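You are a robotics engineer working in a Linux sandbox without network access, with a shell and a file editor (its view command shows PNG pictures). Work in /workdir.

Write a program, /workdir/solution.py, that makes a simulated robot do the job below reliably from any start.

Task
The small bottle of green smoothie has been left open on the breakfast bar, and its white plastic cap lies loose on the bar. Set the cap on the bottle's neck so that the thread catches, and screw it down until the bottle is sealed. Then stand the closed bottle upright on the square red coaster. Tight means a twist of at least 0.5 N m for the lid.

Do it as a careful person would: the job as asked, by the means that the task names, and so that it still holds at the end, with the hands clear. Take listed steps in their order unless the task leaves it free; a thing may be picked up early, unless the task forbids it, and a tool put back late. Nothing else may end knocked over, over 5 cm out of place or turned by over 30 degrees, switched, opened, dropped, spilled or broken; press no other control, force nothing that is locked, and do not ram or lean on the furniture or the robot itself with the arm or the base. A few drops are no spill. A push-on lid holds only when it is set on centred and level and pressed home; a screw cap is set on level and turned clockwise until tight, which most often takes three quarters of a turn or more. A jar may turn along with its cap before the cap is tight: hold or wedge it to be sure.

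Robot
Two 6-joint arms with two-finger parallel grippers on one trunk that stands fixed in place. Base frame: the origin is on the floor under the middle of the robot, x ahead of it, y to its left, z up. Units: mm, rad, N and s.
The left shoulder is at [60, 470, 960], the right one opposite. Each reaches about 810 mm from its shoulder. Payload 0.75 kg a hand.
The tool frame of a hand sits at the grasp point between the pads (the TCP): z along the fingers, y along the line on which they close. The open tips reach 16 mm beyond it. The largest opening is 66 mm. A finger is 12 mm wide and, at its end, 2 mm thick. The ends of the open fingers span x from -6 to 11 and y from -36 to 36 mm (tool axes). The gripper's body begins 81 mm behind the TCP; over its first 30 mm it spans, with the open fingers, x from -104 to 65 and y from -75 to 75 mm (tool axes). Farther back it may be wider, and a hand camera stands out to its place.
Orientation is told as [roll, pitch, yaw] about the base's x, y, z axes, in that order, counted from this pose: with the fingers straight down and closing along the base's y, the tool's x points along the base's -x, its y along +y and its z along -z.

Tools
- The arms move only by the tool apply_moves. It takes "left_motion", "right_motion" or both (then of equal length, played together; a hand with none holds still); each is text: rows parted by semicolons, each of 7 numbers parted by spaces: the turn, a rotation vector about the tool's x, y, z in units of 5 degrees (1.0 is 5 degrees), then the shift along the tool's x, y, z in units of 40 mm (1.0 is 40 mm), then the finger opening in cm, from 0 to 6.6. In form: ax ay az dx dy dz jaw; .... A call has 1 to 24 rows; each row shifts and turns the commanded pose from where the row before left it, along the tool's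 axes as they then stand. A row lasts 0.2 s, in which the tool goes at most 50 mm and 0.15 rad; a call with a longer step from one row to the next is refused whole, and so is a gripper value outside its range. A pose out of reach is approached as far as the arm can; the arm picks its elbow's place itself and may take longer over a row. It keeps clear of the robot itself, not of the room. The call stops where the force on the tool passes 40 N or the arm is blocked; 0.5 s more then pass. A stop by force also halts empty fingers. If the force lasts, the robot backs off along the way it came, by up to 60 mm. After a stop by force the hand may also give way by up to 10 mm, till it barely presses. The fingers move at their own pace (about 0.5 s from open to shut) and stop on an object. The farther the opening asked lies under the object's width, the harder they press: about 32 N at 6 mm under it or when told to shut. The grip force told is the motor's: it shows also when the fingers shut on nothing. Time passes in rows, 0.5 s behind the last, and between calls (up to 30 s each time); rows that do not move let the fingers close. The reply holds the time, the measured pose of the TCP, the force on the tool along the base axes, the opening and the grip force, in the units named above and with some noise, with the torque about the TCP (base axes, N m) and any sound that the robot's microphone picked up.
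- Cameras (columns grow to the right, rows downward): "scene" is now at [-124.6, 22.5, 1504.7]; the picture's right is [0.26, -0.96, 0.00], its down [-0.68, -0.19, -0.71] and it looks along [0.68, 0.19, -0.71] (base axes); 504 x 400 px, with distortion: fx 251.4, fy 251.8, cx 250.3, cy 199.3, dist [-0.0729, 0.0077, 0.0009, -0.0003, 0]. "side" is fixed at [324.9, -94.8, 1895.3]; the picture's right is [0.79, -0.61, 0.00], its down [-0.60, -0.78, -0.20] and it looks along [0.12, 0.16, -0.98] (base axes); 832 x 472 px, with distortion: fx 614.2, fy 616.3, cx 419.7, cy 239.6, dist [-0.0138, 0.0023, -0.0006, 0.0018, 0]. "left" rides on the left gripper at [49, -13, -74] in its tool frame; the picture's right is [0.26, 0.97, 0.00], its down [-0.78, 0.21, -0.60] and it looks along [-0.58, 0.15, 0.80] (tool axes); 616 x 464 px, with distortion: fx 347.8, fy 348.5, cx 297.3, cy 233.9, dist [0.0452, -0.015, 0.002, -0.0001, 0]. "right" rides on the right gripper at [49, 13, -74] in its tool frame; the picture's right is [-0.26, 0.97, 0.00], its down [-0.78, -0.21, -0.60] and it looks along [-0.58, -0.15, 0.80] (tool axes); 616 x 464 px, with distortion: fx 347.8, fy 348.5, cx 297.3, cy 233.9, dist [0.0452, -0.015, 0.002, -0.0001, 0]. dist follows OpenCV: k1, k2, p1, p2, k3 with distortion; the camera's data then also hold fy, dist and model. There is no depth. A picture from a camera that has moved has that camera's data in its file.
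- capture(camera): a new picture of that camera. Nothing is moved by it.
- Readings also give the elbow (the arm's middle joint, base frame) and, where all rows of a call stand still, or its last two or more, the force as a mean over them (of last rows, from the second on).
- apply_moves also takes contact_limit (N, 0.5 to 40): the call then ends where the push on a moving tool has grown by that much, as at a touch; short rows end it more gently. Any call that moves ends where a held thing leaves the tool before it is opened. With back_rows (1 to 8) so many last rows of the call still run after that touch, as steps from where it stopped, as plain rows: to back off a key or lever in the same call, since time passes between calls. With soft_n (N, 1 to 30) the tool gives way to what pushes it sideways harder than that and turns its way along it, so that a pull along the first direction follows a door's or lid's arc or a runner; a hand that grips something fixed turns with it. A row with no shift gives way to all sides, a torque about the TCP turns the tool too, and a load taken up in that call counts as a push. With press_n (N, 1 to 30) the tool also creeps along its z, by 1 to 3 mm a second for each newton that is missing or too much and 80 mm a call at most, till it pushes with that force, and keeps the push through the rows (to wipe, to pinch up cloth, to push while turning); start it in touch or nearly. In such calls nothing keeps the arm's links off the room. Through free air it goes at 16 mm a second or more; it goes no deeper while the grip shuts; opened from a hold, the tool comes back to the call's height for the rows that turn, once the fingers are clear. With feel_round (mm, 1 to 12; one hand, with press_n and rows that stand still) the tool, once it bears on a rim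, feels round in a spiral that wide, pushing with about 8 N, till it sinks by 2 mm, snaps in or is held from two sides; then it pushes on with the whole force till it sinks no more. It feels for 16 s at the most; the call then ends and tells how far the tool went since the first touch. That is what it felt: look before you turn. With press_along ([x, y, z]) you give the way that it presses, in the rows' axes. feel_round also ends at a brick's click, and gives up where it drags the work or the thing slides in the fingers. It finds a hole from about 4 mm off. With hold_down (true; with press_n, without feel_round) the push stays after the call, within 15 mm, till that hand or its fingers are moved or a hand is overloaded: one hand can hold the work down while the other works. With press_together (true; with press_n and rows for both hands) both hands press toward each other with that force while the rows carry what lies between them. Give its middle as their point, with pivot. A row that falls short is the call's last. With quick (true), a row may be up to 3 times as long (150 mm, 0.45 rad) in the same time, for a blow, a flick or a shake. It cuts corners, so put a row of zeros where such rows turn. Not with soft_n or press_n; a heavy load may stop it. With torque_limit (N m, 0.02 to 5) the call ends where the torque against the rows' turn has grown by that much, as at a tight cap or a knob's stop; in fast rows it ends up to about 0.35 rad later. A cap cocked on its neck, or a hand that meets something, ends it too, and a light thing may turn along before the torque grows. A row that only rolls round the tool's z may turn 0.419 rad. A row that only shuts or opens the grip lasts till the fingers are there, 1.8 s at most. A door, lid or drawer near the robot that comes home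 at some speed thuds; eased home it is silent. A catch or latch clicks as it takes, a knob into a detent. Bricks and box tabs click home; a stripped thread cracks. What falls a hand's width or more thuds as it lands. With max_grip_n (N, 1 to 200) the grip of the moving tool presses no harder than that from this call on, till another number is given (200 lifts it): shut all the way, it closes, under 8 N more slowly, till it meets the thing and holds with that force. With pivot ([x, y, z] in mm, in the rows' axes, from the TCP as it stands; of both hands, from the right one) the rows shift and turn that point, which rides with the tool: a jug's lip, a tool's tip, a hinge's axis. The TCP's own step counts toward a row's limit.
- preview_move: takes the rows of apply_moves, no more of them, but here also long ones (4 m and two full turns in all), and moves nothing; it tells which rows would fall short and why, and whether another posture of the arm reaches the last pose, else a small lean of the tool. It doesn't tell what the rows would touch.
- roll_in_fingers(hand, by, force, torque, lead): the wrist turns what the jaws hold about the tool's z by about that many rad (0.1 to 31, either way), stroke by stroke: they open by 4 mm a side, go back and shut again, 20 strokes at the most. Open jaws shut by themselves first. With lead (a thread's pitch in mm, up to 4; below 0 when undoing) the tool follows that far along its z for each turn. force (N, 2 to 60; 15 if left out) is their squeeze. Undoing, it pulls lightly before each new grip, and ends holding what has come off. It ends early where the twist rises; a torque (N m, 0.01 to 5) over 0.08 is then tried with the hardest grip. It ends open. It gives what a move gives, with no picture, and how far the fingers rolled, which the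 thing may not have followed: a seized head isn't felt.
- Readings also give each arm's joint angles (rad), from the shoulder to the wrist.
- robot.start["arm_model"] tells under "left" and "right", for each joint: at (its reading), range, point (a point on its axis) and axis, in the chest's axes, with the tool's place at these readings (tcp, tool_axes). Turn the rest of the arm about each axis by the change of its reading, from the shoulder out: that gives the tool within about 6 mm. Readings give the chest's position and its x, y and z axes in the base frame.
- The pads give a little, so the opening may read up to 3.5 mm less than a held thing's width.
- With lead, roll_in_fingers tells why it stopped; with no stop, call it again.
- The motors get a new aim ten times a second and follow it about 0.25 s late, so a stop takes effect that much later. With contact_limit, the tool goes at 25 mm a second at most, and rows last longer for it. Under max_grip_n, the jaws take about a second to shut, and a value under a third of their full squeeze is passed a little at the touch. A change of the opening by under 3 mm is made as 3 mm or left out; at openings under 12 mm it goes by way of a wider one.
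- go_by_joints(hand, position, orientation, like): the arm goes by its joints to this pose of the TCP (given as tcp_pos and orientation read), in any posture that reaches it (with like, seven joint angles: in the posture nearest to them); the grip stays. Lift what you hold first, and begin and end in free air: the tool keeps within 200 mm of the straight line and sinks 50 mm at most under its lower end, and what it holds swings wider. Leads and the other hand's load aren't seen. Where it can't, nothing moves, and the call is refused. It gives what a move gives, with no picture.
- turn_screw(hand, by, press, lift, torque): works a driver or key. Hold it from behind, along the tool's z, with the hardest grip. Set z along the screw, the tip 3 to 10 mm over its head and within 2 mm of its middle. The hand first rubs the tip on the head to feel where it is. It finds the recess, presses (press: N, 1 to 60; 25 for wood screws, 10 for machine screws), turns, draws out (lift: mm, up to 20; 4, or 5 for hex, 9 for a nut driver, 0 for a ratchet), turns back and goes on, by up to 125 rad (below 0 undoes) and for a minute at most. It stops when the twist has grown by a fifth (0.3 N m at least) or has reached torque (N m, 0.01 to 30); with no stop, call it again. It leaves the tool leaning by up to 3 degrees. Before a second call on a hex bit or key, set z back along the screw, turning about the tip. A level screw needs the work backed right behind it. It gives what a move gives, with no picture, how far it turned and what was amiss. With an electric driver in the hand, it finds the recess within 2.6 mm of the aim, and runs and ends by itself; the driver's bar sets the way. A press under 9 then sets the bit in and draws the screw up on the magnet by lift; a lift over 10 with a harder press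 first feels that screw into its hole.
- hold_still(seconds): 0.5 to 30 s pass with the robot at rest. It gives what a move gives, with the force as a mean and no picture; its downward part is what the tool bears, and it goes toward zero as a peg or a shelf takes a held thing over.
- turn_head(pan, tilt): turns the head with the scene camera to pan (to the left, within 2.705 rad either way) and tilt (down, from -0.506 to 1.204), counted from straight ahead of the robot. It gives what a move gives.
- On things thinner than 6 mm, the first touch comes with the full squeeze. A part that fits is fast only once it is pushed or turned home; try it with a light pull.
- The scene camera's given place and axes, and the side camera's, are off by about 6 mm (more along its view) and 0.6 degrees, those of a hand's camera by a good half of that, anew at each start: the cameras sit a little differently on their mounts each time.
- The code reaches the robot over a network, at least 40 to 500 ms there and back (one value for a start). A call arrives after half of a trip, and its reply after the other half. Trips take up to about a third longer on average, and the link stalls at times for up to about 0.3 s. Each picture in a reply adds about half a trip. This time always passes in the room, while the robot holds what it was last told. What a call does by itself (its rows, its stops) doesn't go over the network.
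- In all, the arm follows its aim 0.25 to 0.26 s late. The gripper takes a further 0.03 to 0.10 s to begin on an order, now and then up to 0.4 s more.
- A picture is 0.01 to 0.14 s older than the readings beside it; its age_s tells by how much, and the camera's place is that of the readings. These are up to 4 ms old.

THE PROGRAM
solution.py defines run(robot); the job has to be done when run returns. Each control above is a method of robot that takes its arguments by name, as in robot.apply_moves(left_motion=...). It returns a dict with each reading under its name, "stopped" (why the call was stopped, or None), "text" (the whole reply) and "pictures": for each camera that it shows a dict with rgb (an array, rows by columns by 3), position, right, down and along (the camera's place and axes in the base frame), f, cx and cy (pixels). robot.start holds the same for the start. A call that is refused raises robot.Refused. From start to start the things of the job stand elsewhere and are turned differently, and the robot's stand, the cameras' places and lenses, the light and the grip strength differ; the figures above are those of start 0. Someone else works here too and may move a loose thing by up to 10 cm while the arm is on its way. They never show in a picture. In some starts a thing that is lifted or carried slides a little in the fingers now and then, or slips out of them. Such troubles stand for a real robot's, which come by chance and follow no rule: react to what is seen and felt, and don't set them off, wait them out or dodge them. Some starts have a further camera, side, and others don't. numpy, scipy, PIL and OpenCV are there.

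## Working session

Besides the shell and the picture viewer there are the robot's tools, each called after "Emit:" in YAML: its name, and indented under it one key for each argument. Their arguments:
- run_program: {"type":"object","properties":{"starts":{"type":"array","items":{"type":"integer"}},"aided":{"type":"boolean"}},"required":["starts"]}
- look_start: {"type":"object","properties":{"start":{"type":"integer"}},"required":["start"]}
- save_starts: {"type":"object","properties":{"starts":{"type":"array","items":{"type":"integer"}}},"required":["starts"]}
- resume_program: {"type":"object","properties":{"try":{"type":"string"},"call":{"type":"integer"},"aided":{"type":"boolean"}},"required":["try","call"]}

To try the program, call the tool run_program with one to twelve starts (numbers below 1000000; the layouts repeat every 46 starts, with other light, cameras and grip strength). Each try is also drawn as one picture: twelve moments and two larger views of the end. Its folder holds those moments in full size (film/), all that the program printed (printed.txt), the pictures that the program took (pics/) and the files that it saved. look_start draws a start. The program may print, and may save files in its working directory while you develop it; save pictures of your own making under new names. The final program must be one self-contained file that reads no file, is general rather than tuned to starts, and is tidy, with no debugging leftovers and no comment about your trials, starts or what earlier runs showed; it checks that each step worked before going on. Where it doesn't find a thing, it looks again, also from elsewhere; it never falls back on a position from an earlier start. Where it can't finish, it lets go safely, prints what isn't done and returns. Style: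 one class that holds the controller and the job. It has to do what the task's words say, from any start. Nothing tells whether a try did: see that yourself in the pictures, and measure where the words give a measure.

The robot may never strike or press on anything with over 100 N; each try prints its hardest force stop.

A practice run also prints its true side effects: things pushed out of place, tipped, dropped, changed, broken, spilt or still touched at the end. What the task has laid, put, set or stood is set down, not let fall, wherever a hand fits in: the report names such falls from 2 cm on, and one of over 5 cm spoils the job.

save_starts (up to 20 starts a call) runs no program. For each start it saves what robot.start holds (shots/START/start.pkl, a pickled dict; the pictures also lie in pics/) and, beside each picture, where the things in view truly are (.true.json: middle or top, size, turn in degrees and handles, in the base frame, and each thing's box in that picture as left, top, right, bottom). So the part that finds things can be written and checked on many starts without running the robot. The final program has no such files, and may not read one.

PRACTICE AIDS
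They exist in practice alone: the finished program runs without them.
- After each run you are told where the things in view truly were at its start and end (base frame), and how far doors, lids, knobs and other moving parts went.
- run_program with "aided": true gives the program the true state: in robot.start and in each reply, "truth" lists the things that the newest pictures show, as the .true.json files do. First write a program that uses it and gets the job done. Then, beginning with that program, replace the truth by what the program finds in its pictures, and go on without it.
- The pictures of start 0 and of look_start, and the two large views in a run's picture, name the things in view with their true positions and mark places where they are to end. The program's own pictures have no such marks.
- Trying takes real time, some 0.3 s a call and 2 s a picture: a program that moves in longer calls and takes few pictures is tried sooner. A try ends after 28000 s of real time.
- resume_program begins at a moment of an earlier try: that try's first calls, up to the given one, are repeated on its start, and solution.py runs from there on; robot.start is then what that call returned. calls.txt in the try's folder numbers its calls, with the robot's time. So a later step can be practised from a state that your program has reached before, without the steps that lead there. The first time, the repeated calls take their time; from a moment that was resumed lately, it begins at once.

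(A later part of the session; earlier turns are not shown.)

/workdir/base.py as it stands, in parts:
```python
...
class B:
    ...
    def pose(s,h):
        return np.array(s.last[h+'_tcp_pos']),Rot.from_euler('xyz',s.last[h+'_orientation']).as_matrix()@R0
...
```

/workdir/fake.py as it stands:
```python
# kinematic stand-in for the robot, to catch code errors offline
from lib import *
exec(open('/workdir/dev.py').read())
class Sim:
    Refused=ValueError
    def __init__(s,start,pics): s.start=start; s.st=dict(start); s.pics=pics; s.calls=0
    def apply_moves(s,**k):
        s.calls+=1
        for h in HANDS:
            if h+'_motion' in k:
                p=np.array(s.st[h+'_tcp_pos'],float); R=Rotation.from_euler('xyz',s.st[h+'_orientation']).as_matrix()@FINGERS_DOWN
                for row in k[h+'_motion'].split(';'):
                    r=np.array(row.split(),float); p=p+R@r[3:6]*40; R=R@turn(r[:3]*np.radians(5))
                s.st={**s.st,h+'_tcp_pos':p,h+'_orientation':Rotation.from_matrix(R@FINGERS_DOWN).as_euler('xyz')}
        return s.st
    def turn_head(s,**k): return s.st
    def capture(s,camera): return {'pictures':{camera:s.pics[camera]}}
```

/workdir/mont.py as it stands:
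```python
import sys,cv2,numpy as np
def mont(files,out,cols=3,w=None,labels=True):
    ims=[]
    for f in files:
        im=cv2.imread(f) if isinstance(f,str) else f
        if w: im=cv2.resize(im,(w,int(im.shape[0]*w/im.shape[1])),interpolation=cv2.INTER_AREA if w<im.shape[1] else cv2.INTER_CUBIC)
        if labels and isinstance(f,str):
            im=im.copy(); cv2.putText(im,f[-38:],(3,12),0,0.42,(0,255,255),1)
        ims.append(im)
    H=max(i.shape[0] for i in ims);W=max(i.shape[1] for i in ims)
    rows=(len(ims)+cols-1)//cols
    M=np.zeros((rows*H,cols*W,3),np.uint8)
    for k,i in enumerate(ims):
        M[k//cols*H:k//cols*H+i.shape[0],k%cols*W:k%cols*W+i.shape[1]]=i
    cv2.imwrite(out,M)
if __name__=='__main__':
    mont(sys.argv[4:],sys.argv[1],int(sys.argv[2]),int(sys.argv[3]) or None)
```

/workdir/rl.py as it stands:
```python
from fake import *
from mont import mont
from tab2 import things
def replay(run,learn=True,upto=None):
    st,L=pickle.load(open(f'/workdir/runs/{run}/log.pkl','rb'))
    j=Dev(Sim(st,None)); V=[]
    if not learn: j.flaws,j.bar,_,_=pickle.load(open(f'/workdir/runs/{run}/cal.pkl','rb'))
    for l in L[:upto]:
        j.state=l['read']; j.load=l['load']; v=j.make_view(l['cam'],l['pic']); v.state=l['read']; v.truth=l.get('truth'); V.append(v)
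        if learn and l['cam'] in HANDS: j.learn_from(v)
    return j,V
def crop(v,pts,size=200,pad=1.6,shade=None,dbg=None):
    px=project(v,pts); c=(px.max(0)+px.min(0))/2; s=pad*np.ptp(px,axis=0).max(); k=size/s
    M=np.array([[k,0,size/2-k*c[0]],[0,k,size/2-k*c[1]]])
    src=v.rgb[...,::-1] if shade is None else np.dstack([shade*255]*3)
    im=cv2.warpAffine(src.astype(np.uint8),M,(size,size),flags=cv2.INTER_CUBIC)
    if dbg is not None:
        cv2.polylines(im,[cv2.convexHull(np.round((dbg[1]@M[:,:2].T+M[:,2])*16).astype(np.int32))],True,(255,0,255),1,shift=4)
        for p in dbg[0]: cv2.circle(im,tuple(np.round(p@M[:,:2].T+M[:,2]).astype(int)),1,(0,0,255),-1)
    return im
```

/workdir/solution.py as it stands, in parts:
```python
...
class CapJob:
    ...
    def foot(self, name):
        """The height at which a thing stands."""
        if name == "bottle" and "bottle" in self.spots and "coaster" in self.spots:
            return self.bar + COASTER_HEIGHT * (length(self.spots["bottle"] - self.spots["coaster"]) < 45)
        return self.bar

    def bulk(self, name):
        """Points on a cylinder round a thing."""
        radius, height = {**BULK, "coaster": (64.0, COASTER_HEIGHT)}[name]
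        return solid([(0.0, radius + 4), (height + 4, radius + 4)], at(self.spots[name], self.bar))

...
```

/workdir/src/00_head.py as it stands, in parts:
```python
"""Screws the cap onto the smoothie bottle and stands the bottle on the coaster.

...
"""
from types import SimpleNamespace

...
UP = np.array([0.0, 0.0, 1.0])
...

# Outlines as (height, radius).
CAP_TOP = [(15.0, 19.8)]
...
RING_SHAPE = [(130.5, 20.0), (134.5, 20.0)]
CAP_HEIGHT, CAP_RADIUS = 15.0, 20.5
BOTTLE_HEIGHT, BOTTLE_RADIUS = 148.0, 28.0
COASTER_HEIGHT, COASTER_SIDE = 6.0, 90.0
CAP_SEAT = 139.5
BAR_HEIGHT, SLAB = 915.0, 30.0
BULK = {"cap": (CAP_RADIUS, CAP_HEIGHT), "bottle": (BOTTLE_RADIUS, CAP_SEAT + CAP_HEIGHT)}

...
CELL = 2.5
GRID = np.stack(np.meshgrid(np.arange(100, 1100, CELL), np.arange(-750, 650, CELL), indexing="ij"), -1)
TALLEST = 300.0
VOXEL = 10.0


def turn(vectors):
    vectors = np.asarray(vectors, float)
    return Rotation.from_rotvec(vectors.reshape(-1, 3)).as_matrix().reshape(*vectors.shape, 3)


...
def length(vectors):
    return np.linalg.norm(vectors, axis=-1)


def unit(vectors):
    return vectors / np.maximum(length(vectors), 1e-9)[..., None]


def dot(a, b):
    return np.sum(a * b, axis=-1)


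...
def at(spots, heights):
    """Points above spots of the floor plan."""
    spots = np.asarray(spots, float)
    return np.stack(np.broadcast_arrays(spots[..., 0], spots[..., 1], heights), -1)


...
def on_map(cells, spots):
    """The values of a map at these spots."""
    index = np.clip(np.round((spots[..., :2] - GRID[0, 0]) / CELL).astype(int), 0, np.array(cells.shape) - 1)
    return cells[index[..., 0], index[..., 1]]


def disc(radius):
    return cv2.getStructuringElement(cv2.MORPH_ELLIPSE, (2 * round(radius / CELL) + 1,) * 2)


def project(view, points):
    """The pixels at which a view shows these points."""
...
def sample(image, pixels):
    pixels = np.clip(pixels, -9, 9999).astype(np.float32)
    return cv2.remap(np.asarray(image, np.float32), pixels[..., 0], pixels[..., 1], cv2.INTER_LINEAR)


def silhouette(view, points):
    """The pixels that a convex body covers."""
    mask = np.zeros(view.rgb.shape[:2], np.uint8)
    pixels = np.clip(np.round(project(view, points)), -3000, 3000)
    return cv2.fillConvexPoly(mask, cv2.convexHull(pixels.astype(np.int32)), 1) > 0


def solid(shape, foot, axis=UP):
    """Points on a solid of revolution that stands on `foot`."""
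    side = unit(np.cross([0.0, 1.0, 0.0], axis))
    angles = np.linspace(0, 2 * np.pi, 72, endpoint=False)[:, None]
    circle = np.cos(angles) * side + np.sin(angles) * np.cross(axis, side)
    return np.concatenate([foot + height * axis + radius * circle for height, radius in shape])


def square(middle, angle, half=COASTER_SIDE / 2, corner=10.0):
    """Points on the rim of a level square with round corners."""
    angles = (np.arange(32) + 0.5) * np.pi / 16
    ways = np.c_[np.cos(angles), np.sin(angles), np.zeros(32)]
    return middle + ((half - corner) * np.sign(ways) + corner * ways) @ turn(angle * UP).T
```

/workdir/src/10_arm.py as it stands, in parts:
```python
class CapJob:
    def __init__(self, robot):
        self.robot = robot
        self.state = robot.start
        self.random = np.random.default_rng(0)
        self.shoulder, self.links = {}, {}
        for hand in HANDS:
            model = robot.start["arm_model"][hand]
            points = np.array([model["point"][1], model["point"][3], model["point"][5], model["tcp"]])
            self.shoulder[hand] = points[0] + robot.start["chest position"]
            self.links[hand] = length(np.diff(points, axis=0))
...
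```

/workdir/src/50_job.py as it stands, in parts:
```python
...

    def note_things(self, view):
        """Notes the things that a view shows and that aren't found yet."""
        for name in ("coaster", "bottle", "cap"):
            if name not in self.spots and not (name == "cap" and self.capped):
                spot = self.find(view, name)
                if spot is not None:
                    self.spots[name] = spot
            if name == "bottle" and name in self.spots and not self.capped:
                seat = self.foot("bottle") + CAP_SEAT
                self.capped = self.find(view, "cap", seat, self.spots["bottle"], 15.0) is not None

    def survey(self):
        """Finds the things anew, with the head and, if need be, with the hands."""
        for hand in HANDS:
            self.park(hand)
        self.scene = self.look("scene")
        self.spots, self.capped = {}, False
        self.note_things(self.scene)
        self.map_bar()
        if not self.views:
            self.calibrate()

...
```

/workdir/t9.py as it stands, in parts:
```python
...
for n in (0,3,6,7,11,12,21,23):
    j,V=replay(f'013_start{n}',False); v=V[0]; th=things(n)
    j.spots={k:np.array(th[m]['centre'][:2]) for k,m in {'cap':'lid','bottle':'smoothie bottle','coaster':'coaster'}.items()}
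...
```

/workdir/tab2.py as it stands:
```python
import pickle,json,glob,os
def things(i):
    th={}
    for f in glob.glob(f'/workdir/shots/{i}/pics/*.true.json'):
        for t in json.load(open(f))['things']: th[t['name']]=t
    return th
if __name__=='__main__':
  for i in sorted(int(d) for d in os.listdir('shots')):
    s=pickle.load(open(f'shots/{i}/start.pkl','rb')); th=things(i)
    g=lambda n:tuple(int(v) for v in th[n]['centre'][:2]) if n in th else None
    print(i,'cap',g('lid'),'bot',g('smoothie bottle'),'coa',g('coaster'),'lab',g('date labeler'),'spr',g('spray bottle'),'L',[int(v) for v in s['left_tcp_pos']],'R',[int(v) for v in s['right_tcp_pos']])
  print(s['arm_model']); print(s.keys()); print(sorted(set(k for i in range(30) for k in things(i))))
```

View /workdir/tmp/m2.png

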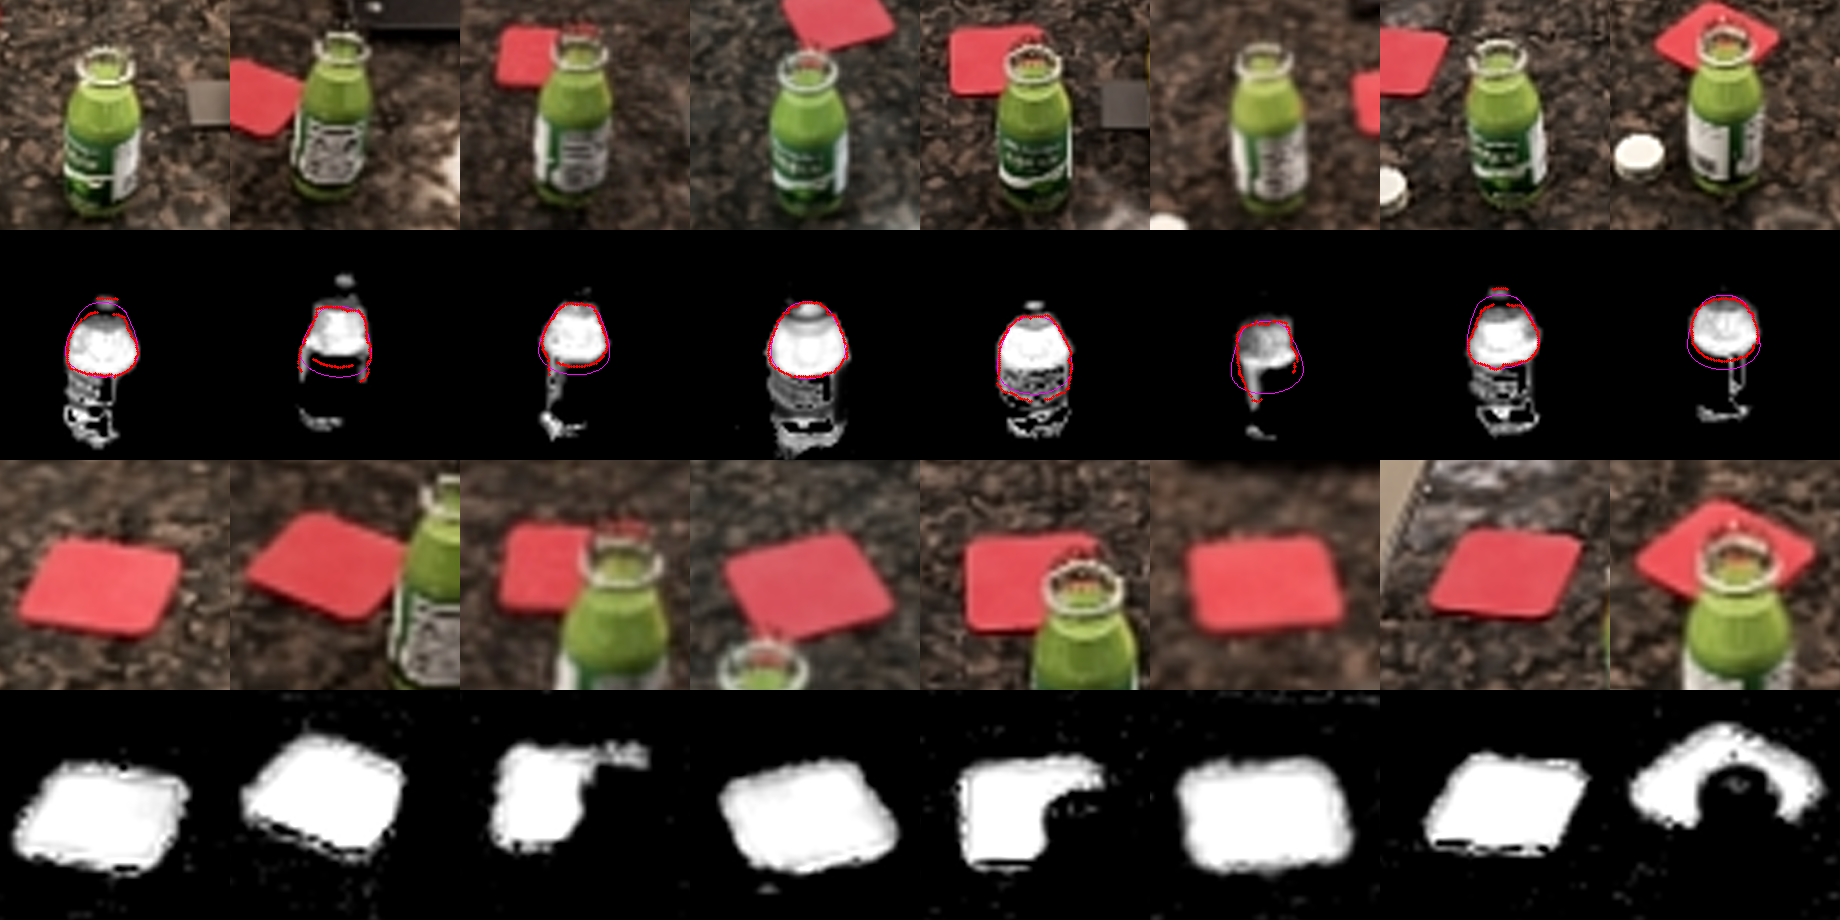

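```bash
cd /workdir; cp -r src tmp/src_bak1
python3 - <<'EOF'
import re
p='src/00_head.py'; s=open(p).read()
old=s[s.index('# Outlines as (height, radius).'):s.index('CAP_HEIGHT, CAP_RADIUS')]
s=s.replace(old,'# Sizes of the things; the seat is the height of the cap\'s rim when it sits loose on the neck.\n')
s=s.replace('''

class CapJob''','\n\nclass CapJob')
s=s.replace('''def square(middle, angle, half=COASTER_SIDE / 2, corner=10.0):
    """Points on the rim of a level square with round corners."""
    angles = (np.arange(32) + 0.5) * np.pi / 16
    ways = np.c_[np.cos(angles), np.sin(angles), np.zeros(32)]
    return middle + ((half - corner) * np.sign(ways) + corner * ways) @ turn(angle * UP).T
''','''def square(height, half, corner):
    """Points on the rim of a level square with round corners."""
    angles = (np.arange(32) + 0.5) * np.pi / 16
    ways = np.c_[np.cos(angles), np.sin(angles)]
    return at((half - corner) * np.sign(ways) + corner * ways, height)


# What shows of each thing: parts with a colour and an outline. Seen from above, the colour fills a
# band between two radii (evenly, by a weight) and is gone at a third, with at least some contrast.
# At least some share of the outline has to lie on edges.
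Part = namedtuple("Part", "colour outline radii evenness contrast share")
CAP_TOP = Part("white", solid([(CAP_HEIGHT, 19.8)]), (0, 15, 23), 3.0, 0.42, 0.6)
JUICE = Part("lime", solid([(84, 27.3), (92, 26.3), (102, 23.5), (110, 20.5), (117, 17.8)]),
             (0, 20, 34), 0.0, 0.4, 0.3)
RING = Part("white", solid([(130.5, 20.0), (134.5, 20.0)]), (17, 21, 25), 0.3, 0.1, 0.4)
LOOKS = {"cap": [CAP_TOP], "open bottle": [JUICE, RING],
         "capped bottle": [JUICE, CAP_TOP._replace(outline=CAP_TOP.outline + (CAP_SEAT - 1) * UP)],
         "coaster": [Part("red", square(COASTER_HEIGHT, COASTER_SIDE / 2, 10.0), (0, 40, 64), 0.5, 0.6, 0.45)]}
''')
s=s.replace('def solid(shape, foot, axis=UP):\n    """Points on a solid of revolution that stands on `foot`."""','def solid(shape, foot=0.0, axis=UP):\n    """Points on a solid of revolution, given by pairs of height and radius, that stands on `foot`."""')
s=s.replace('from types import SimpleNamespace','from collections import namedtuple\nfrom types import SimpleNamespace')
open(p,'w').write(s)
EOF
cat > src/30_see.py <<'EOF'

    # ---------------------------------------------------------------- finding things

    @staticmethod
    def shade(view, colour):
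        """How much each pixel has of a colour, from 0 to 1."""
        red, green, blue = cv2.split(view.rgb)
        if colour == "lime":
            lime = np.minimum(green - blue, np.minimum(5 * (green - 0.94 * red), 4 * (red - 0.62 * green)))
            return np.clip(2 * lime / (green + 25), 0, 1)
        if colour == "red":
            return np.clip(2.5 * np.minimum(red - 1.35 * green, 4 * (blue - 0.6 * green)) / (red + 25), 0, 1)
        return view.rgb.min(axis=2) / 255

    def edges(self, view, colour, points, reach):
        """Looks for the rim of a colour within so many pixels of a convex body's outline.

        Returns a function that tells how far the rim lies from the outline of the same body elsewhere.
        """
        pixels = project(view, points)
        hull = cv2.convexHull(pixels.astype(np.float32), returnPoints=False).ravel()
        after = np.roll(hull, -1)
        walked = np.r_[0, np.cumsum(length(pixels[after] - pixels[hull]))]
        stops = np.interp(np.linspace(0, walked[-1], RIM_POINTS, endpoint=False), walked, np.arange(len(walked)))
        first, second, part = hull[stops.astype(int)], after[stops.astype(int)], (stops % 1)[:, None]
        spots = pixels[first] * (1 - part) + pixels[second] * part
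        normals = unit((pixels[second] - pixels[first])[:, ::-1] * [1, -1])
        normals *= np.sign(dot(normals, spots - spots.mean(axis=0)))[:, None]
        offsets = np.arange(-reach - 1.5, reach + 1.6, 0.25)
        profiles = sample(cv2.GaussianBlur(self.shade(view, colour), (0, 0), 0.8),
                          spots[:, None] + offsets[:, None] * normals[:, None])
        drops = profiles[:, :-12] - profiles[:, 12:]
        found = offsets[6:-6][np.argmax(drops * (1 - 0.3 * (offsets[6:-6] / reach) ** 2), axis=1)]
        used = sample(~view.hidden, (spots + found[:, None] * normals)[None])[0] > 0.99
        if colour == "lime":
            # Label and neck make its lower and upper rim unsure.
            used &= np.abs(normals @ unit(project(view, points + UP) - pixels).mean(axis=0)) < 0.6
        weak = drops.max(axis=1) < 0.08
        view.dbg.append(((spots + normals * found[:, None])[used & ~weak], pixels))  # DEBUG

        def gaps(moved):
            moved = project(view, moved)
            return np.where(weak, 99, dot(moved[first] * (1 - part) + moved[second] * part - spots, normals) - found)[used]

        return gaps

    def fit(self, view, parts, pose, guess, spread, reach):
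        """Fits the outlines of parts that `pose` puts in place, from about `reach` mm off.

        Returns the pose's parameters and, for each part, the share of its outline that lies on a rim.
        """
        values = guess = np.array(guess, float)
        pixel = view.lens[0, 0] / length(pose(parts[0].outline, guess).mean(axis=0) - view.place)
        for pixels in np.maximum(pixel * reach * np.array([1, 0.6, 0.3, 0.15]), 2.0):
            view.dbg = []  # DEBUG
            rims = [self.edges(view, part.colour, pose(part.outline, values), pixels) for part in parts]

            def gaps(trial):
                return [rim(pose(part.outline, trial)) for rim, part in zip(rims, parts)]

            values = least_squares(lambda trial: np.concatenate([*gaps(trial), 3 * (trial - guess) / spread]),
                                   values, loss="cauchy", f_scale=pixels / 4, x_scale=spread).x
        return values, np.array([np.sum(np.abs(gap) < 1.5) / max(len(gap), RIM_POINTS / 4) for gap in gaps(values)])

    def fit_standing(self, view, parts, foot, spot, reach, angle=0.0):
        """Fits a thing that stands at this height. Returns its spot and how well its worst part shows, from 1 up."""
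        values, shares = self.fit(view, parts, lambda points, v: points @ turn(v[2] * UP).T + at(v, foot),
                                  [*spot, angle], np.array([10.0, 10.0, 0.5]), reach)
        self.shares = shares  # DEBUG
        return values[:2], np.min(shares / [part.share for part in parts])

    def contrast(self, view, part, foot):
        """For each cell, how plainly a view shows a part of a thing that stands there."""
        points = at(GRID, foot + part.outline[:, 2].mean())
        pixels = project(view, points)
        seen = (sample(~view.hidden, pixels) > 0.99) & (unit(view.place - points)[..., 2] > 0.3)
        seen = (seen & (GRID[..., 0] < 850) & (np.abs(GRID[..., 1]) < 550)).astype(np.float32)
        flat = sample(self.shade(view, part.colour), pixels)

        def mean(cells, inner, outer):
            radii = CELL * length(np.indices(disc(outer).shape).T - len(disc(outer)) // 2)
            band = ((radii >= inner) & (radii <= outer)).astype(np.float32)
            cover = cv2.filter2D(seen, -1, band / band.sum())
            return cv2.filter2D(cells * seen, -1, band / band.sum()) / np.maximum(cover, 0.01), cover

        inner, outer, beyond = part.radii
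        inside, cover = mean(flat, inner, outer)
        scatter = np.sqrt(np.maximum(mean(flat * flat, inner, outer)[0] - inside * inside, 0))
        return (inside - part.evenness * scatter - mean(flat, beyond, beyond + 5)[0]) * (cover > 0.4)

    def find(self, view, look, foot, near=None):
        """The spot at which a view plainly shows a thing that stands at this height, or None."""
        parts = LOOKS[look]
        plain = np.array([self.contrast(view, part, foot) / part.contrast for part in parts])
        score = plain.sum(axis=0) * (plain.min(axis=0) > 1)
        if near is not None:
            score *= length(GRID - near) < 130
        peaks = (score == ndimage.maximum_filter(score, 15)) & (score > 0)
        self.tried = []  # DEBUG
        for spot in GRID[peaks][np.argsort(-score[peaks])[:3]]:
            tries = [(10.0, angle) for angle in np.radians([0, 30, 60])] if look == "coaster" else [(4.0, 0.0)]
            self.tried.append([[on_map(p, spot) * q.contrast for p, q in zip(plain, parts)]])  # DEBUG
            spot, quality = max((self.fit_standing(view, parts, foot, spot, *start) for start in tries),
                                key=lambda fit: fit[1])
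            self.tried[-1] += [self.shares, spot, quality]  # DEBUG
            if quality > 1:
                return spot
        return None

    def note_things(self, view, names):
        """Notes where a view shows these things. Returns the names of those that it shows."""
        view, seen = SimpleNamespace(**vars(view)), []
        for name in ("bottle", "coaster", "cap"):
            if name in names:
                for look in ("capped bottle", "open bottle") if name == "bottle" else (name,):
                    spot = self.find(view, look, self.foot(name), self.spots.get(name))
                    if spot is not None:
                        self.spots[name] = spot
                        self.capped = look == "capped bottle" if name == "bottle" else self.capped
                        seen.append(name)
                        break
            if name == "bottle" and name in self.spots:
                view.hidden = view.hidden | silhouette(view, solid(BOTTLE_SHAPE, at(self.spots[name], self.foot(name))))
        return seen

    def foot(self, name):
        """The height at which a thing stands."""
        if name == "bottle" and "bottle" in self.spots and "coaster" in self.spots:
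            return self.bar + COASTER_HEIGHT * (length(self.spots["bottle"] - self.spots["coaster"]) < 45)
        return self.bar

    def bulk(self, name):
        """Points on a cylinder round a thing."""
        radius, height = {**BULK, "coaster": (64.0, COASTER_HEIGHT)}[name]
        return solid([(0.0, radius + 4), (height + 4, radius + 4)], at(self.spots[name], self.bar))
EOF
python3 - <<'EOF'
p='/workdir/src/00_head.py'; s=open(p).read()
s=s.replace('CAP_SEAT = 139.5\n','CAP_SEAT = 139.5\nBOTTLE_SHAPE = [(0.0, 31.0), (90.0, 31.0), (156.0, 23.0)]\n')
s=s.replace('VOXEL = 10.0\n','VOXEL = 10.0\nRIM_POINTS = 120\n')
open(p,'w').write(s)
p='/workdir/src/50_job.py'; s=open(p).read()
a=s.index('    def note_things'); b=s.index('    def survey')
s=s[:a]+s[b:]
open(p,'w').write(s)
EOF
cat > t10.py <<'EOF'
from rl import *
def fmt(j,t): return ' ; '.join('%s %s d%.0f q%.1f'%(np.array(a),np.array(b),length(c-t),d) for a,b,c,d in j.tried)
np.set_printoptions(precision=2)
names={'cap':'lid','bottle':'smoothie bottle','coaster':'coaster'}
for n in (0,3,6,7,11,12,21,23):
    j,V=replay(f'013_start{n}',False); th=things(n); T={k:np.array(th[m]['centre'][:2]) for k,m in names.items()}
    for i,v in enumerate(V[:9]):
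        s=f'{n} {i} {v.camera:5s}'
        r=j.find(v,'capped bottle',j.bar); s+=' CAPPED!' if r is not None else ''
        r=j.find(v,'open bottle',j.bar); s+=' B '+(str(np.round(r-T['bottle'],1)) if r is not None else '--')+' '+fmt(j,T['bottle'])
        j.spots={}; j.note_things(v,['bottle','coaster','cap'])
        s+=' | '+' '.join(k+str(np.round(j.spots[k]-T[k],1)) for k in ('coaster','cap') if k in j.spots)
        print(s)
EOF
time python3 t10.py
```

```text
0 0 scene B [-8.4  8.3] [0.51 0.25] [1.   0.97] d12 q2.4 | coaster[-17.8   7.5] cap[-13.5   7.7]
0 1 left  B --  | coaster[-0.2 -2.8] cap[ 0.  -1.6]
0 2 left  B --  | coaster[-0.4 -1.9] cap[ 0.5 -1.2]
0 3 left  B --  | coaster[-1.  -4.5] cap[-0.  -1.8]
0 4 left  B --  | coaster[-1.  -5.1] cap[-0.3 -1.8]
0 5 right B [-0.1  0.1] [0.41 0.22] [0.75 0.91] d0 q2.3 | coaster[ -3.7 -11.2] cap[  48.8 -400.4]
0 6 right B [-0.  -1.5] [0.56 0.22] [0.97 0.72] d2 q1.8 | coaster[-4.1 -7.5] cap[-0.6 -2.6]
0 7 right B [-0.9 -0.1] [0.46 0.31] [0.88 0.89] d1 q2.2 | coaster[ -1.4 -12.2]
0 8 right B [-33.5   2.1] [0.68 0.14] [0.56 0.71] d34 q1.8 | coaster[-3.2 -7.1] cap[-0.7 -2.4]
3 0 scene B [12.   4.3] [0.6  0.24] [1.   0.82] d13 q2.1 | coaster[12.8 11.1] cap[8.1 6.2]
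3 1 left  B [ 6.  -4.5] [0.48 0.2 ] [1.  0.6] d8 q1.5 | coaster[ 0.7 -1.3] cap[2.5 0.4]
3 2 left  B [ 3.  -1.2] [0.49 0.22] [1.  0.7] d3 q1.7 | coaster[1.5 0.9]
3 3 left  B [-28.   23.6] [0.67 0.12] [0.47 0.46] d37 q1.1 | coaster[2.4 1.4] cap[ 2.1 -0.1]
3 4 left  B --  | coaster[2.3 0.9] cap[ 2.2 -0. ]
3 5 right B [ 4.2 -0.5] [0.59 0.2 ] [0.93 0.68] d4 q1.7 | cap[ 2.5 -1. ]
3 6 right B [ 3.5 -1.2] [0.59 0.28] [0.96 0.77] d4 q1.9 | coaster[0.8 1.5] cap[ 2.3 -0.5]
3 7 right B [ 3.2 -0.4] [0.64 0.2 ] [0.89 0.89] d3 q2.2 | 
3 8 right B --  | coaster[0.9 3.4] cap[ 1.6 -0.6]
6 0 scene B [ 5.1 -1.7] [0.57 0.14] [0.98 0.72] d5 q1.8 | coaster[12.8  4.3] cap[3.6 0.9]
6 1 left  B [-0.7 -4.6] [0.5  0.11] [0.93 0.8 ] d5 q2.0 | coaster[-3.9 -5. ] cap[-2.2 -3.6]
6 2 left  B [-3.8  0.9] [0.47 0.12] [1.   0.68] d4 q1.7 | coaster[-4.4 -4.5] cap[-1.8 -3. ]
6 3 left  B --  | coaster[-3.5 -2.8] cap[-2.6 -3.7]
6 4 left  B [ 1.1 -5.5] [0.42 0.2 ] [0.87 0.77] d6 q1.9 | coaster[-3.8 -2.7] cap[-2.5 -3.8]
6 5 right B --  | coaster[-5.1 -7.6] cap[-2.2 -4.6]
6 6 right B [-2.9 -3.1] [0.66 0.19] [0.93 0.73] d4 q1.8 | cap[-2.3 -4.6]
6 7 right B [-17.5  -9.6] [0.87 0.11] [0.68 0.6 ] d20 q1.5 | coaster[-2.5 -6.6] cap[-2.1 -4.8]
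6 8 right B [ 2.6 -3.8] [0.4  0.33] [1.   0.74] d5 q1.9 | cap[-2.9 -4.3]
7 0 scene B [-11.5  -1.1] [0.53 0.26] [1. 1.] d12 q2.5 | coaster[-11.6  -2.5] cap[-12.2  -4. ]
7 1 left  B --  | coaster[-3.7  5.1] cap[-2.7  2.1]
7 2 left  B --  | coaster[-5.3  7. ]
7 3 left  B --  | coaster[-3.7  5.6] cap[-2.8  1.6]
7 4 left  B --  | coaster[-5.4 10. ] cap[-3.2  1.9]
7 5 right B [-1.4  0.9] [0.52 0.27] [0.77 0.87] d2 q2.2 | coaster[-3.7  3. ]
7 6 right B [-10.   -9.6] [0.84 0.2 ] [0.55 0.62] d14 q1.5 | coaster[-3.2  2.9]
7 7 right B [-1.4  1.3] [0.46 0.29] [0.9  0.95] d2 q2.4 | coaster[-3.5  3.1]
7 8 right B -- [0.69 0.15] [0.26 0.82] d33 q0.9 | coaster[-4.1  2.4]
11 0 scene B [-3.1  2.5] [0.6  0.21] [0.8 1. ] d4 q2.5 | coaster[-5.6  3.8] cap[-3.9 -0.2]
11 1 left  B [1.9 0.4] [0.59 0.11] [0.89 0.75] d2 q1.9 | coaster[ 1.2 -0.6] cap[ 2.1 -0.1]
11 2 left  B [1.9 0.4] [0.55 0.18] [0.93 0.81] d2 q2.0 | coaster[0.3 0.8] cap[ 87.  -30.9]
11 3 left  B --  | coaster[1.5 0.7] cap[ 1.9 -0.6]
11 4 left  B [ 6.8 -1.9] [0.52 0.22] [0.87 0.87] d7 q2.2 | coaster[1. 1.] cap[ 1.2 -0.8]
11 5 right B [ 1.9 -0.5] [0.6 0.3] [0.79 0.82] d2 q2.1 | coaster[ 1.7 -2. ] cap[  42.5 -411.6]
11 6 right B [ 2.1 -0.2] [0.41 0.26] [0.82 0.84] d2 q2.1 | coaster[2.1 0.2]
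11 7 right B [ 2.1 -0.2] [0.57 0.3 ] [0.79 0.88] d2 q2.2 | coaster[1.3 0.8]
11 8 right B [2.1 0.1] [0.61 0.24] [0.87 0.88] d2 q2.2 | coaster[1.4 0.6]
12 0 scene B [-7.9  0.1] [0.6 0.2] [1.   0.94] d8 q2.4 | coaster[-12.    0.2] cap[-9.7 -1. ]
12 1 left  B [ 5.4 -3.1] [0.46 0.25] [1.   0.69] d6 q1.7 | cap[ 4.3 -2.3]
12 2 left  B [ 7.  -7.9] [0.42 0.14] [0.95 0.83] d11 q2.1 | coaster[5.  7.4] cap[3.4 8.1]
12 3 left  B [ 6.3 -2.7] [0.52 0.32] [0.96 0.93] d7 q2.3 | coaster[-0.  -3.6] cap[ 4.1 -2.7]
12 4 left  B [10.2 -3. ] [0.48 0.34] [0.98 0.64] d11 q1.6 | coaster[1.6 1. ] cap[ 3.8 -3.1]
12 5 right B [ 6.8 -1.3] [0.56 0.14] [0.98 0.68] d7 q1.7 | 
12 6 right B [ 7.4 -3.7] [0.46 0.24] [0.84 0.9 ] d8 q2.3 | coaster[ 3.3 -1.7] cap[ 4.4 -3.4]
12 7 right B [ 7.2 -0. ] [0.56 0.15] [1.   0.72] d7 q1.8 | coaster[ 3.6 -5.6] cap[ 5.1 -3.7]
12 8 right B --  | coaster[ 1.9 -5.3] cap[ 3.2 -3.8]
21 0 scene B [ 2.2 -6.5] [0.54 0.24] [1.   0.97] d7 q2.4 | coaster[ 0.7 -7. ] cap[-0.6 -5.4]
21 1 left  B [-3.8  7.2] [0.51 0.14] [0.8  0.77] d8 q1.9 | coaster[-11.3   6.8] cap[-5.4  5.8]
21 2 left  B -- [0.73 0.13] [0.13 0.67] d23 q0.4 | coaster[-6.2  8.1] cap[-5.1  6.2]
21 3 left  B [-10.5  12.9] [0.73 0.11] [0.54 0.71] d17 q1.8 | coaster[-6.   5.3] cap[-5.1  5.7]
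21 4 left  B [-1.3  5.5] [0.41 0.24] [0.9  0.88] d6 q2.2 | coaster[-8.4  5.7] cap[-5.8  6.1]
21 5 right B [-2.6  8. ] [0.56 0.1 ] [0.95 0.65] d8 q1.6 | coaster[-6.2 -4.2] cap[-5.2  4.4]
21 6 right B --  | cap[ -80.5 -394.5]
21 7 right B [-4.6  2. ] [0.54 0.24] [0.93 0.64] d5 q1.6 | coaster[-7.4  3.9]
21 8 right B --  | coaster[-16.9  23.6]
23 0 scene B [11.4 -0.3] [0.59 0.17] [1.   0.77] d11 q1.9 | coaster[13.8  8.3] cap[11.6 -1.1]
23 1 left  B [-0.8 -0.2] [0.59 0.25] [0.67 0.9 ] d1 q2.2 | coaster[-1.7 -1.2] cap[-1.6 -0.7]
23 2 left  B [-0.2 -4.9] [0.59 0.21] [0.96 0.54] d5 q1.4 | coaster[-5.6  3. ] cap[-1.3 -0.4]
23 3 left  B --  | coaster[-1.4 -0.3] cap[-1.8 -0.5]
23 4 left  B [ 2.  -1.4] [0.49 0.18] [1.   0.84] d2 q2.1 | coaster[-1.3  0.7] cap[-2.1 -0.7]
23 5 right B [0.8 1.1] [0.59 0.13] [0.96 0.68] d1 q1.7 | coaster[-3.5 -3.4] cap[-1.6 -1.8]
23 6 right B [ 1. -0.] [0.55 0.23] [1.   0.96] d1 q2.4 | coaster[-6.1 -8.8] cap[-2.4 -1.2]
23 7 right B [-0.8 -0.2] [0.61 0.12] [0.95 0.91] d1 q2.3 | coaster[-3.5 -1.1]
23 8 right B [-24.9  -7.1] [0.76 0.13] [0.52 0.74] d26 q1.7 | coaster[-5.9 -9.4] cap[-2.3 -1.3]
real	1m59.717s
user	1m58.447s
sys	0m2.279s
```

```bash
cd /workdir; cat > t11.py <<'EOF'
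from rl import *
ims=[[],[],[]]
for n,i in ((0,1),(0,4),(0,8),(3,1),(3,3),(6,7),(7,6),(12,4),(23,8)):
    j,V=replay(f'013_start{n}',False,i+1); v=V[i]; th=things(n)
    p=np.r_[th['smoothie bottle']['centre'][:2],915]; b=solid([(40,28),(148,28)],p)
    ims[0].append(crop(v,b,210,1.3)); 
    j.fit_standing(v,LOOKS['open bottle'],j.bar,p[:2],4.0)
    ims[1].append(crop(v,b,210,1.3,j.shade(v,'lime'),v.dbg[0])); ims[2].append(crop(v,b,210,1.3,j.shade(v,'white'),v.dbg[1]))
    print(n,i,j.shares,v.place-p)
mont(sum(ims,[]),'tmp/m2.png',9)
EOF
python3 t11.py
```

```text
0 1 [0. 0.] [-138.5  238.3  271.5]
0 4 [0. 0.] [-242.4  171.9  266.5]
0 8 [0.9 0.6] [-277.3   29.6  233.1]
3 1 [1.  0.6] [-230.4  288.8  254.2]
3 3 [0.9 0.7] [-330.2  228.2  253.6]
6 7 [0.8 0.9] [-175.   -69.4  251.1]
7 6 [0.7 0.6] [ -93.4 -143.6  264.6]
12 4 [1.  0.6] [-334.9    0.4  243.1]
23 8 [1.  0.7] [-312.5 -102.   291.2]
```

View /workdir/tmp/m2.png

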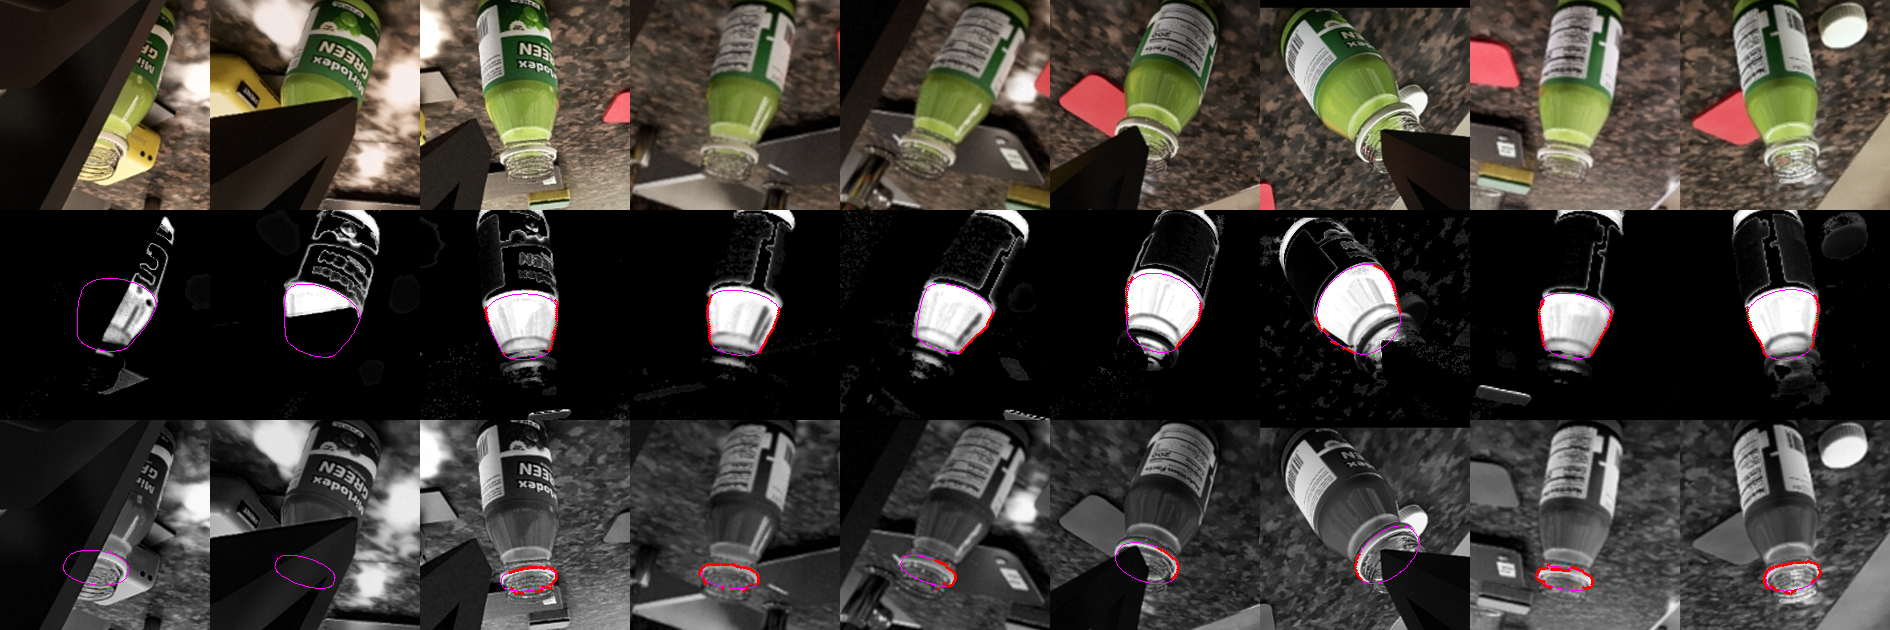

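```bash
cd /workdir; python3 - <<'EOF'
p='/workdir/src/30_see.py'; s=open(p).read()
a=s.index('        plain = np.array([self.contrast'); b=s.index('    def note_things')
s=s[:a]+'''        plain = np.array([self.contrast(view, part, foot) / part.contrast for part in parts])
        score = plain[-1] * (plain.min(axis=0) > 1)
        if near is not None:
            score *= length(GRID - near) < 130
        peaks = (score == ndimage.maximum_filter(score, 9)) & (score > 0)
        starts = [(10.0, angle) for angle in np.radians([0, 30, 60])] if look == "coaster" else [(4.0, 0.0)]
        fits = [self.fit_standing(view, parts, foot, spot, *start)
                for spot in GRID[peaks][np.argsort(-score[peaks])[:3]] for start in starts]
        self.tried = [([on_map(p, spot) * q.contrast for p, q in zip(plain, parts)], 0, spot, q) for spot, q in fits]  # DEBUG
        spot, quality = max(fits, key=lambda fit: fit[1], default=(None, 0))
        return spot if quality > 1 else None

'''+s[b:]
s=s.replace('(unit(view.place - points)[..., 2] > 0.3)','(unit(view.place - points)[..., 2] > 0.4)')
s=s.replace('return values[:2], np.min(shares / [part.share for part in parts])','return values[:2], np.min(shares / [part.share for part in parts])')
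open(p,'w').write(s)
p='/workdir/src/00_head.py'; s=open(p).read()
s=s.replace('(0, 20, 34), 0.0, 0.4, 0.3)','(0, 20, 34), 0.0, 0.3, 0.6)').replace('0.3, 0.1, 0.4)','0.3, 0.1, 0.5)')
open(p,'w').write(s)
EOF
time python3 t10.py | cut -c1-190
```

```text
0 0 scene B [-8.4  8.3] [0.51 0.25] 0 d12 q1.7 ; [0.8 0.1] 0 d29 q1.6 | coaster[-17.8   7.5] cap[-13.5   7.7]
0 1 left  B --  | coaster[-0.2 -2.8] cap[ 0.  -1.6]
0 2 left  B --  | coaster[-0.4 -1.9] cap[ 0.5 -1.2]
0 3 left  B --  | coaster[-1.  -4.5] cap[-0.  -1.8]
0 4 left  B --  | coaster[-1.  -5.1] cap[-0.3 -1.8]
0 5 right B [-0.1  0.1] [0.38 0.34] 0 d0 q1.2 | coaster[ -3.7 -11.2] cap[  48.8 -400.4]
0 6 right B [-0.  -1.5] [0.54 0.23] 0 d2 q1.4 | coaster[-4.1 -7.5] cap[-0.6 -2.6]
0 7 right B [-0.9 -0.1] [0.46 0.31] 0 d1 q1.5 ; [0.63 0.14] 0 d20 q1.0 | coaster[ -1.4 -12.2]
0 8 right B --  | coaster[-3.2 -7.3] cap[-0.7 -2.4]
3 0 scene B [12.   4.3] [0.6  0.24] 0 d13 q1.6 | coaster[12.8 11.1] cap[8.1 6.2]
3 1 left  B --  | coaster[ 0.7 -1.3] cap[2.5 0.4]
3 2 left  B --  | coaster[1.5 0.9]
3 3 left  B --  | coaster[2.4 1.4] cap[ 2.1 -0.1]
3 4 left  B --  | coaster[2.3 0.9] cap[ 2.2 -0. ]
3 5 right B [ 4.2 -0.5] [0.59 0.2 ] 0 d4 q1.4 | cap[ 2.5 -1. ]
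3 6 right B [ 3.5 -1.2] [0.61 0.26] 0 d4 q1.5 | coaster[0.8 1.5] cap[ 2.3 -0.5]
3 7 right B [ 3.2 -0.4] [0.64 0.2 ] 0 d3 q1.5 | 
3 8 right B --  | coaster[0.3 4.3] cap[ 1.6 -0.6]
6 0 scene B [ 5.1 -1.7] [0.59 0.14] 0 d5 q1.4 | coaster[12.8  4.3] cap[3.6 0.9]
6 1 left  B --  | coaster[-3.9 -5. ] cap[-2.2 -3.6]
6 2 left  B --  | coaster[-4.4 -4.5] cap[-1.8 -3. ]
6 3 left  B -- [0.21 0.  ] 0 d53 q0.0 | coaster[-3.5 -2.8] cap[-2.6 -3.7]
6 4 left  B --  | coaster[-3.8 -2.9] cap[-2.5 -3.8]
6 5 right B --  | coaster[-5.1 -7.6] cap[-2.2 -4.6]
6 6 right B [-2.9 -3.1] [0.66 0.19] 0 d4 q1.5 | cap[ -91.6 -216. ]
6 7 right B [-17.5  -9.6] [0.87 0.11] 0 d20 q1.1 | coaster[-2.5 -6.6] cap[-2.1 -4.8]
6 8 right B --  | cap[-2.9 -4.3]
7 0 scene B [-11.5  -1.1] [0.53 0.26] 0 d12 q1.7 | coaster[-11.6  -2.5] cap[-12.2  -4. ]
7 1 left  B -- [0.19 0.14] 0 d38 q0.0 | coaster[-3.7  5.1] cap[-2.7  2.1]
7 2 left  B --  | coaster[-5.3  7. ]
7 3 left  B --  | coaster[-3.7  5.6] cap[-2.8  1.6]
7 4 left  B --  | coaster[-5.4 10. ] cap[-3.2  1.9]
7 5 right B [-1.4  0.9] [0.52 0.27] 0 d2 q1.3 ; [0.69 0.14] 0 d19 q0.6 | coaster[-3.7  3. ]
7 6 right B -- [0.85 0.13] 0 d14 q0.9 | coaster[-3.2  2.9]
7 7 right B [-1.4  1.3] [0.46 0.29] 0 d2 q1.5 ; [0.76 0.15] 0 d16 q0.6 | coaster[-3.5  3.1]
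7 8 right B --  | coaster[-4.1  2.4]
11 0 scene B [-3.1  2.5] [0.56 0.2 ] 0 d4 q1.3 | coaster[-5.6  3.8] cap[-3.9 -0.2]
11 1 left  B [1.9 0.4] [0.6 0.1] 0 d2 q1.5 | coaster[ 1.2 -0.6] cap[ 2.1 -0.1]
11 2 left  B [1.9 0.4] [0.55 0.18] 0 d2 q1.6 | coaster[0.3 0.8] cap[ 87.  -30.9]
11 3 left  B --  | coaster[1.5 0.7] cap[  12.8 -118.5]
11 4 left  B --  | coaster[1.  1.2] cap[ 1.2 -0.8]
11 5 right B [ 1.9 -0.5] [0.6 0.3] 0 d2 q1.3 ; [0.31 0.22] 0 d185 q0.2 ; [0.75 0.12] 0 d20 q0.9 | coaster[ 1.7 -2. ] cap[  42.5 -411.6]
11 6 right B [ 2.1 -0.2] [0.39 0.33] 0 d2 q1.4 | coaster[2.1 0.2]
11 7 right B [ 2.1 -0.2] [0.57 0.3 ] 0 d2 q1.3 | coaster[1.3 0.8]
11 8 right B [2.1 0.1] [0.61 0.24] 0 d2 q1.5 ; [0.75 0.14] 0 d21 q0.8 | coaster[1.4 0.6]
12 0 scene B [-7.9  0.1] [0.6  0.18] 0 d8 q1.7 ; [0.75 0.1 ] 0 d31 q1.7 | coaster[-12.    0.2] cap[-9.7 -1. ]
12 1 left  B --  | cap[ 4.3 -2.3]
12 2 left  B -- [0.61 0.1 ] 0 d21 q0.9 | coaster[5.  7.2] cap[3.4 8.1]
12 3 left  B [ 6.3 -2.7] [0.52 0.32] 0 d7 q1.6 | coaster[-0.  -3.6] cap[ 4.1 -2.7]
12 4 left  B --  | coaster[1.6 1. ] cap[ 3.8 -3.1]
12 5 right B -- [0.72 0.13] 0 d29 q0.9 | 
12 6 right B [ 7.4 -3.7] [0.48 0.18] 0 d8 q1.4 ; [0.69 0.1 ] 0 d24 q1.0 | coaster[ 3.3 -1.7] cap[ 4.4 -3.4]
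12 7 right B [-10.7 -27.3] [0.73 0.09] 0 d29 q1.0 | coaster[ 3.6 -5.6] cap[ 5.1 -3.7]
12 8 right B --  | coaster[ 1.8 -2.2] cap[ 3.2 -3.8]
21 0 scene B [ 2.2 -6.5] [0.54 0.24] 0 d7 q1.7 ; [0.78 0.1 ] 0 d19 q1.7 | coaster[ 0.7 -7. ] cap[-0.6 -5.4]
21 1 left  B [-3.8  7.2] [0.51 0.14] 0 d8 q1.3 | coaster[-11.3   6.8] cap[-5.4  5.8]
21 2 left  B [-3.2  7.8] [0.36 0.13] 0 d8 q1.2 ; [0.76 0.03] 0 d23 q0.2 | coaster[-6.2  8.1] cap[-5.1  6.2]
21 3 left  B [-3.8  7. ] [0.49 0.  ] 0 d8 q1.5 | coaster[-6.   5.3] cap[-5.1  5.7]
21 4 left  B -- [0.66 0.  ] 0 d41 q0.6 | coaster[-8.4  5.7] cap[-5.8  6.1]
21 5 right B --  | coaster[-6.  -3.9] cap[-5.1  4.4]
21 6 right B --  | cap[ -80.5 -394.5]
21 7 right B --  | coaster[-7.4  3.9]
21 8 right B --  | coaster[-19.8  22.5]
23 0 scene B [-7.  -0.2] [0.63 0.15] 0 d11 q1.5 ; [0.85 0.1 ] 0 d7 q1.5 | coaster[19.7  4.6] cap[11.6 -1.1]
23 1 left  B [-0.8 -0.2] [0.6  0.23] 0 d1 q1.1 ; [0.75 0.1 ] 0 d21 q1.0 | coaster[-1.7 -1.2] cap[-1.6 -0.7]
23 2 left  B [-0.2 -4.9] [0.52 0.17] 0 d5 q1.1 | coaster[-5.6  3. ] cap[-1.3 -0.4]
23 3 left  B --  | coaster[-1.4 -0.3] cap[-1.8 -0.5]
23 4 left  B -- [0.71 0.12] 0 d29 q0.9 | coaster[-1.   0.7] cap[-2.1 -0.7]
23 5 right B [0.7 1.1] [0.59 0.12] 0 d1 q1.4 | coaster[-3.5 -3.4] cap[-1.6 -1.8]
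23 6 right B [ 1. -0.] [0.55 0.34] 0 d1 q1.7 | coaster[-6.1 -8.8] cap[-2.4 -1.2]
23 7 right B [-0.8 -0.2] [0.6  0.09] 0 d1 q1.6 | coaster[-3.5 -1.1]
23 8 right B [1.2 0.7] [0.53 0.21] 0 d1 q1.5 ; [0.78 0.11] 0 d26 q0.9 ; [0.35 0.01] 0 d29 q1.0 | coaster[-5.9 -9.4] cap[-2.3 -1.3]
real	2m1.696s
user	1m58.934s
sys	0m4.162s
```

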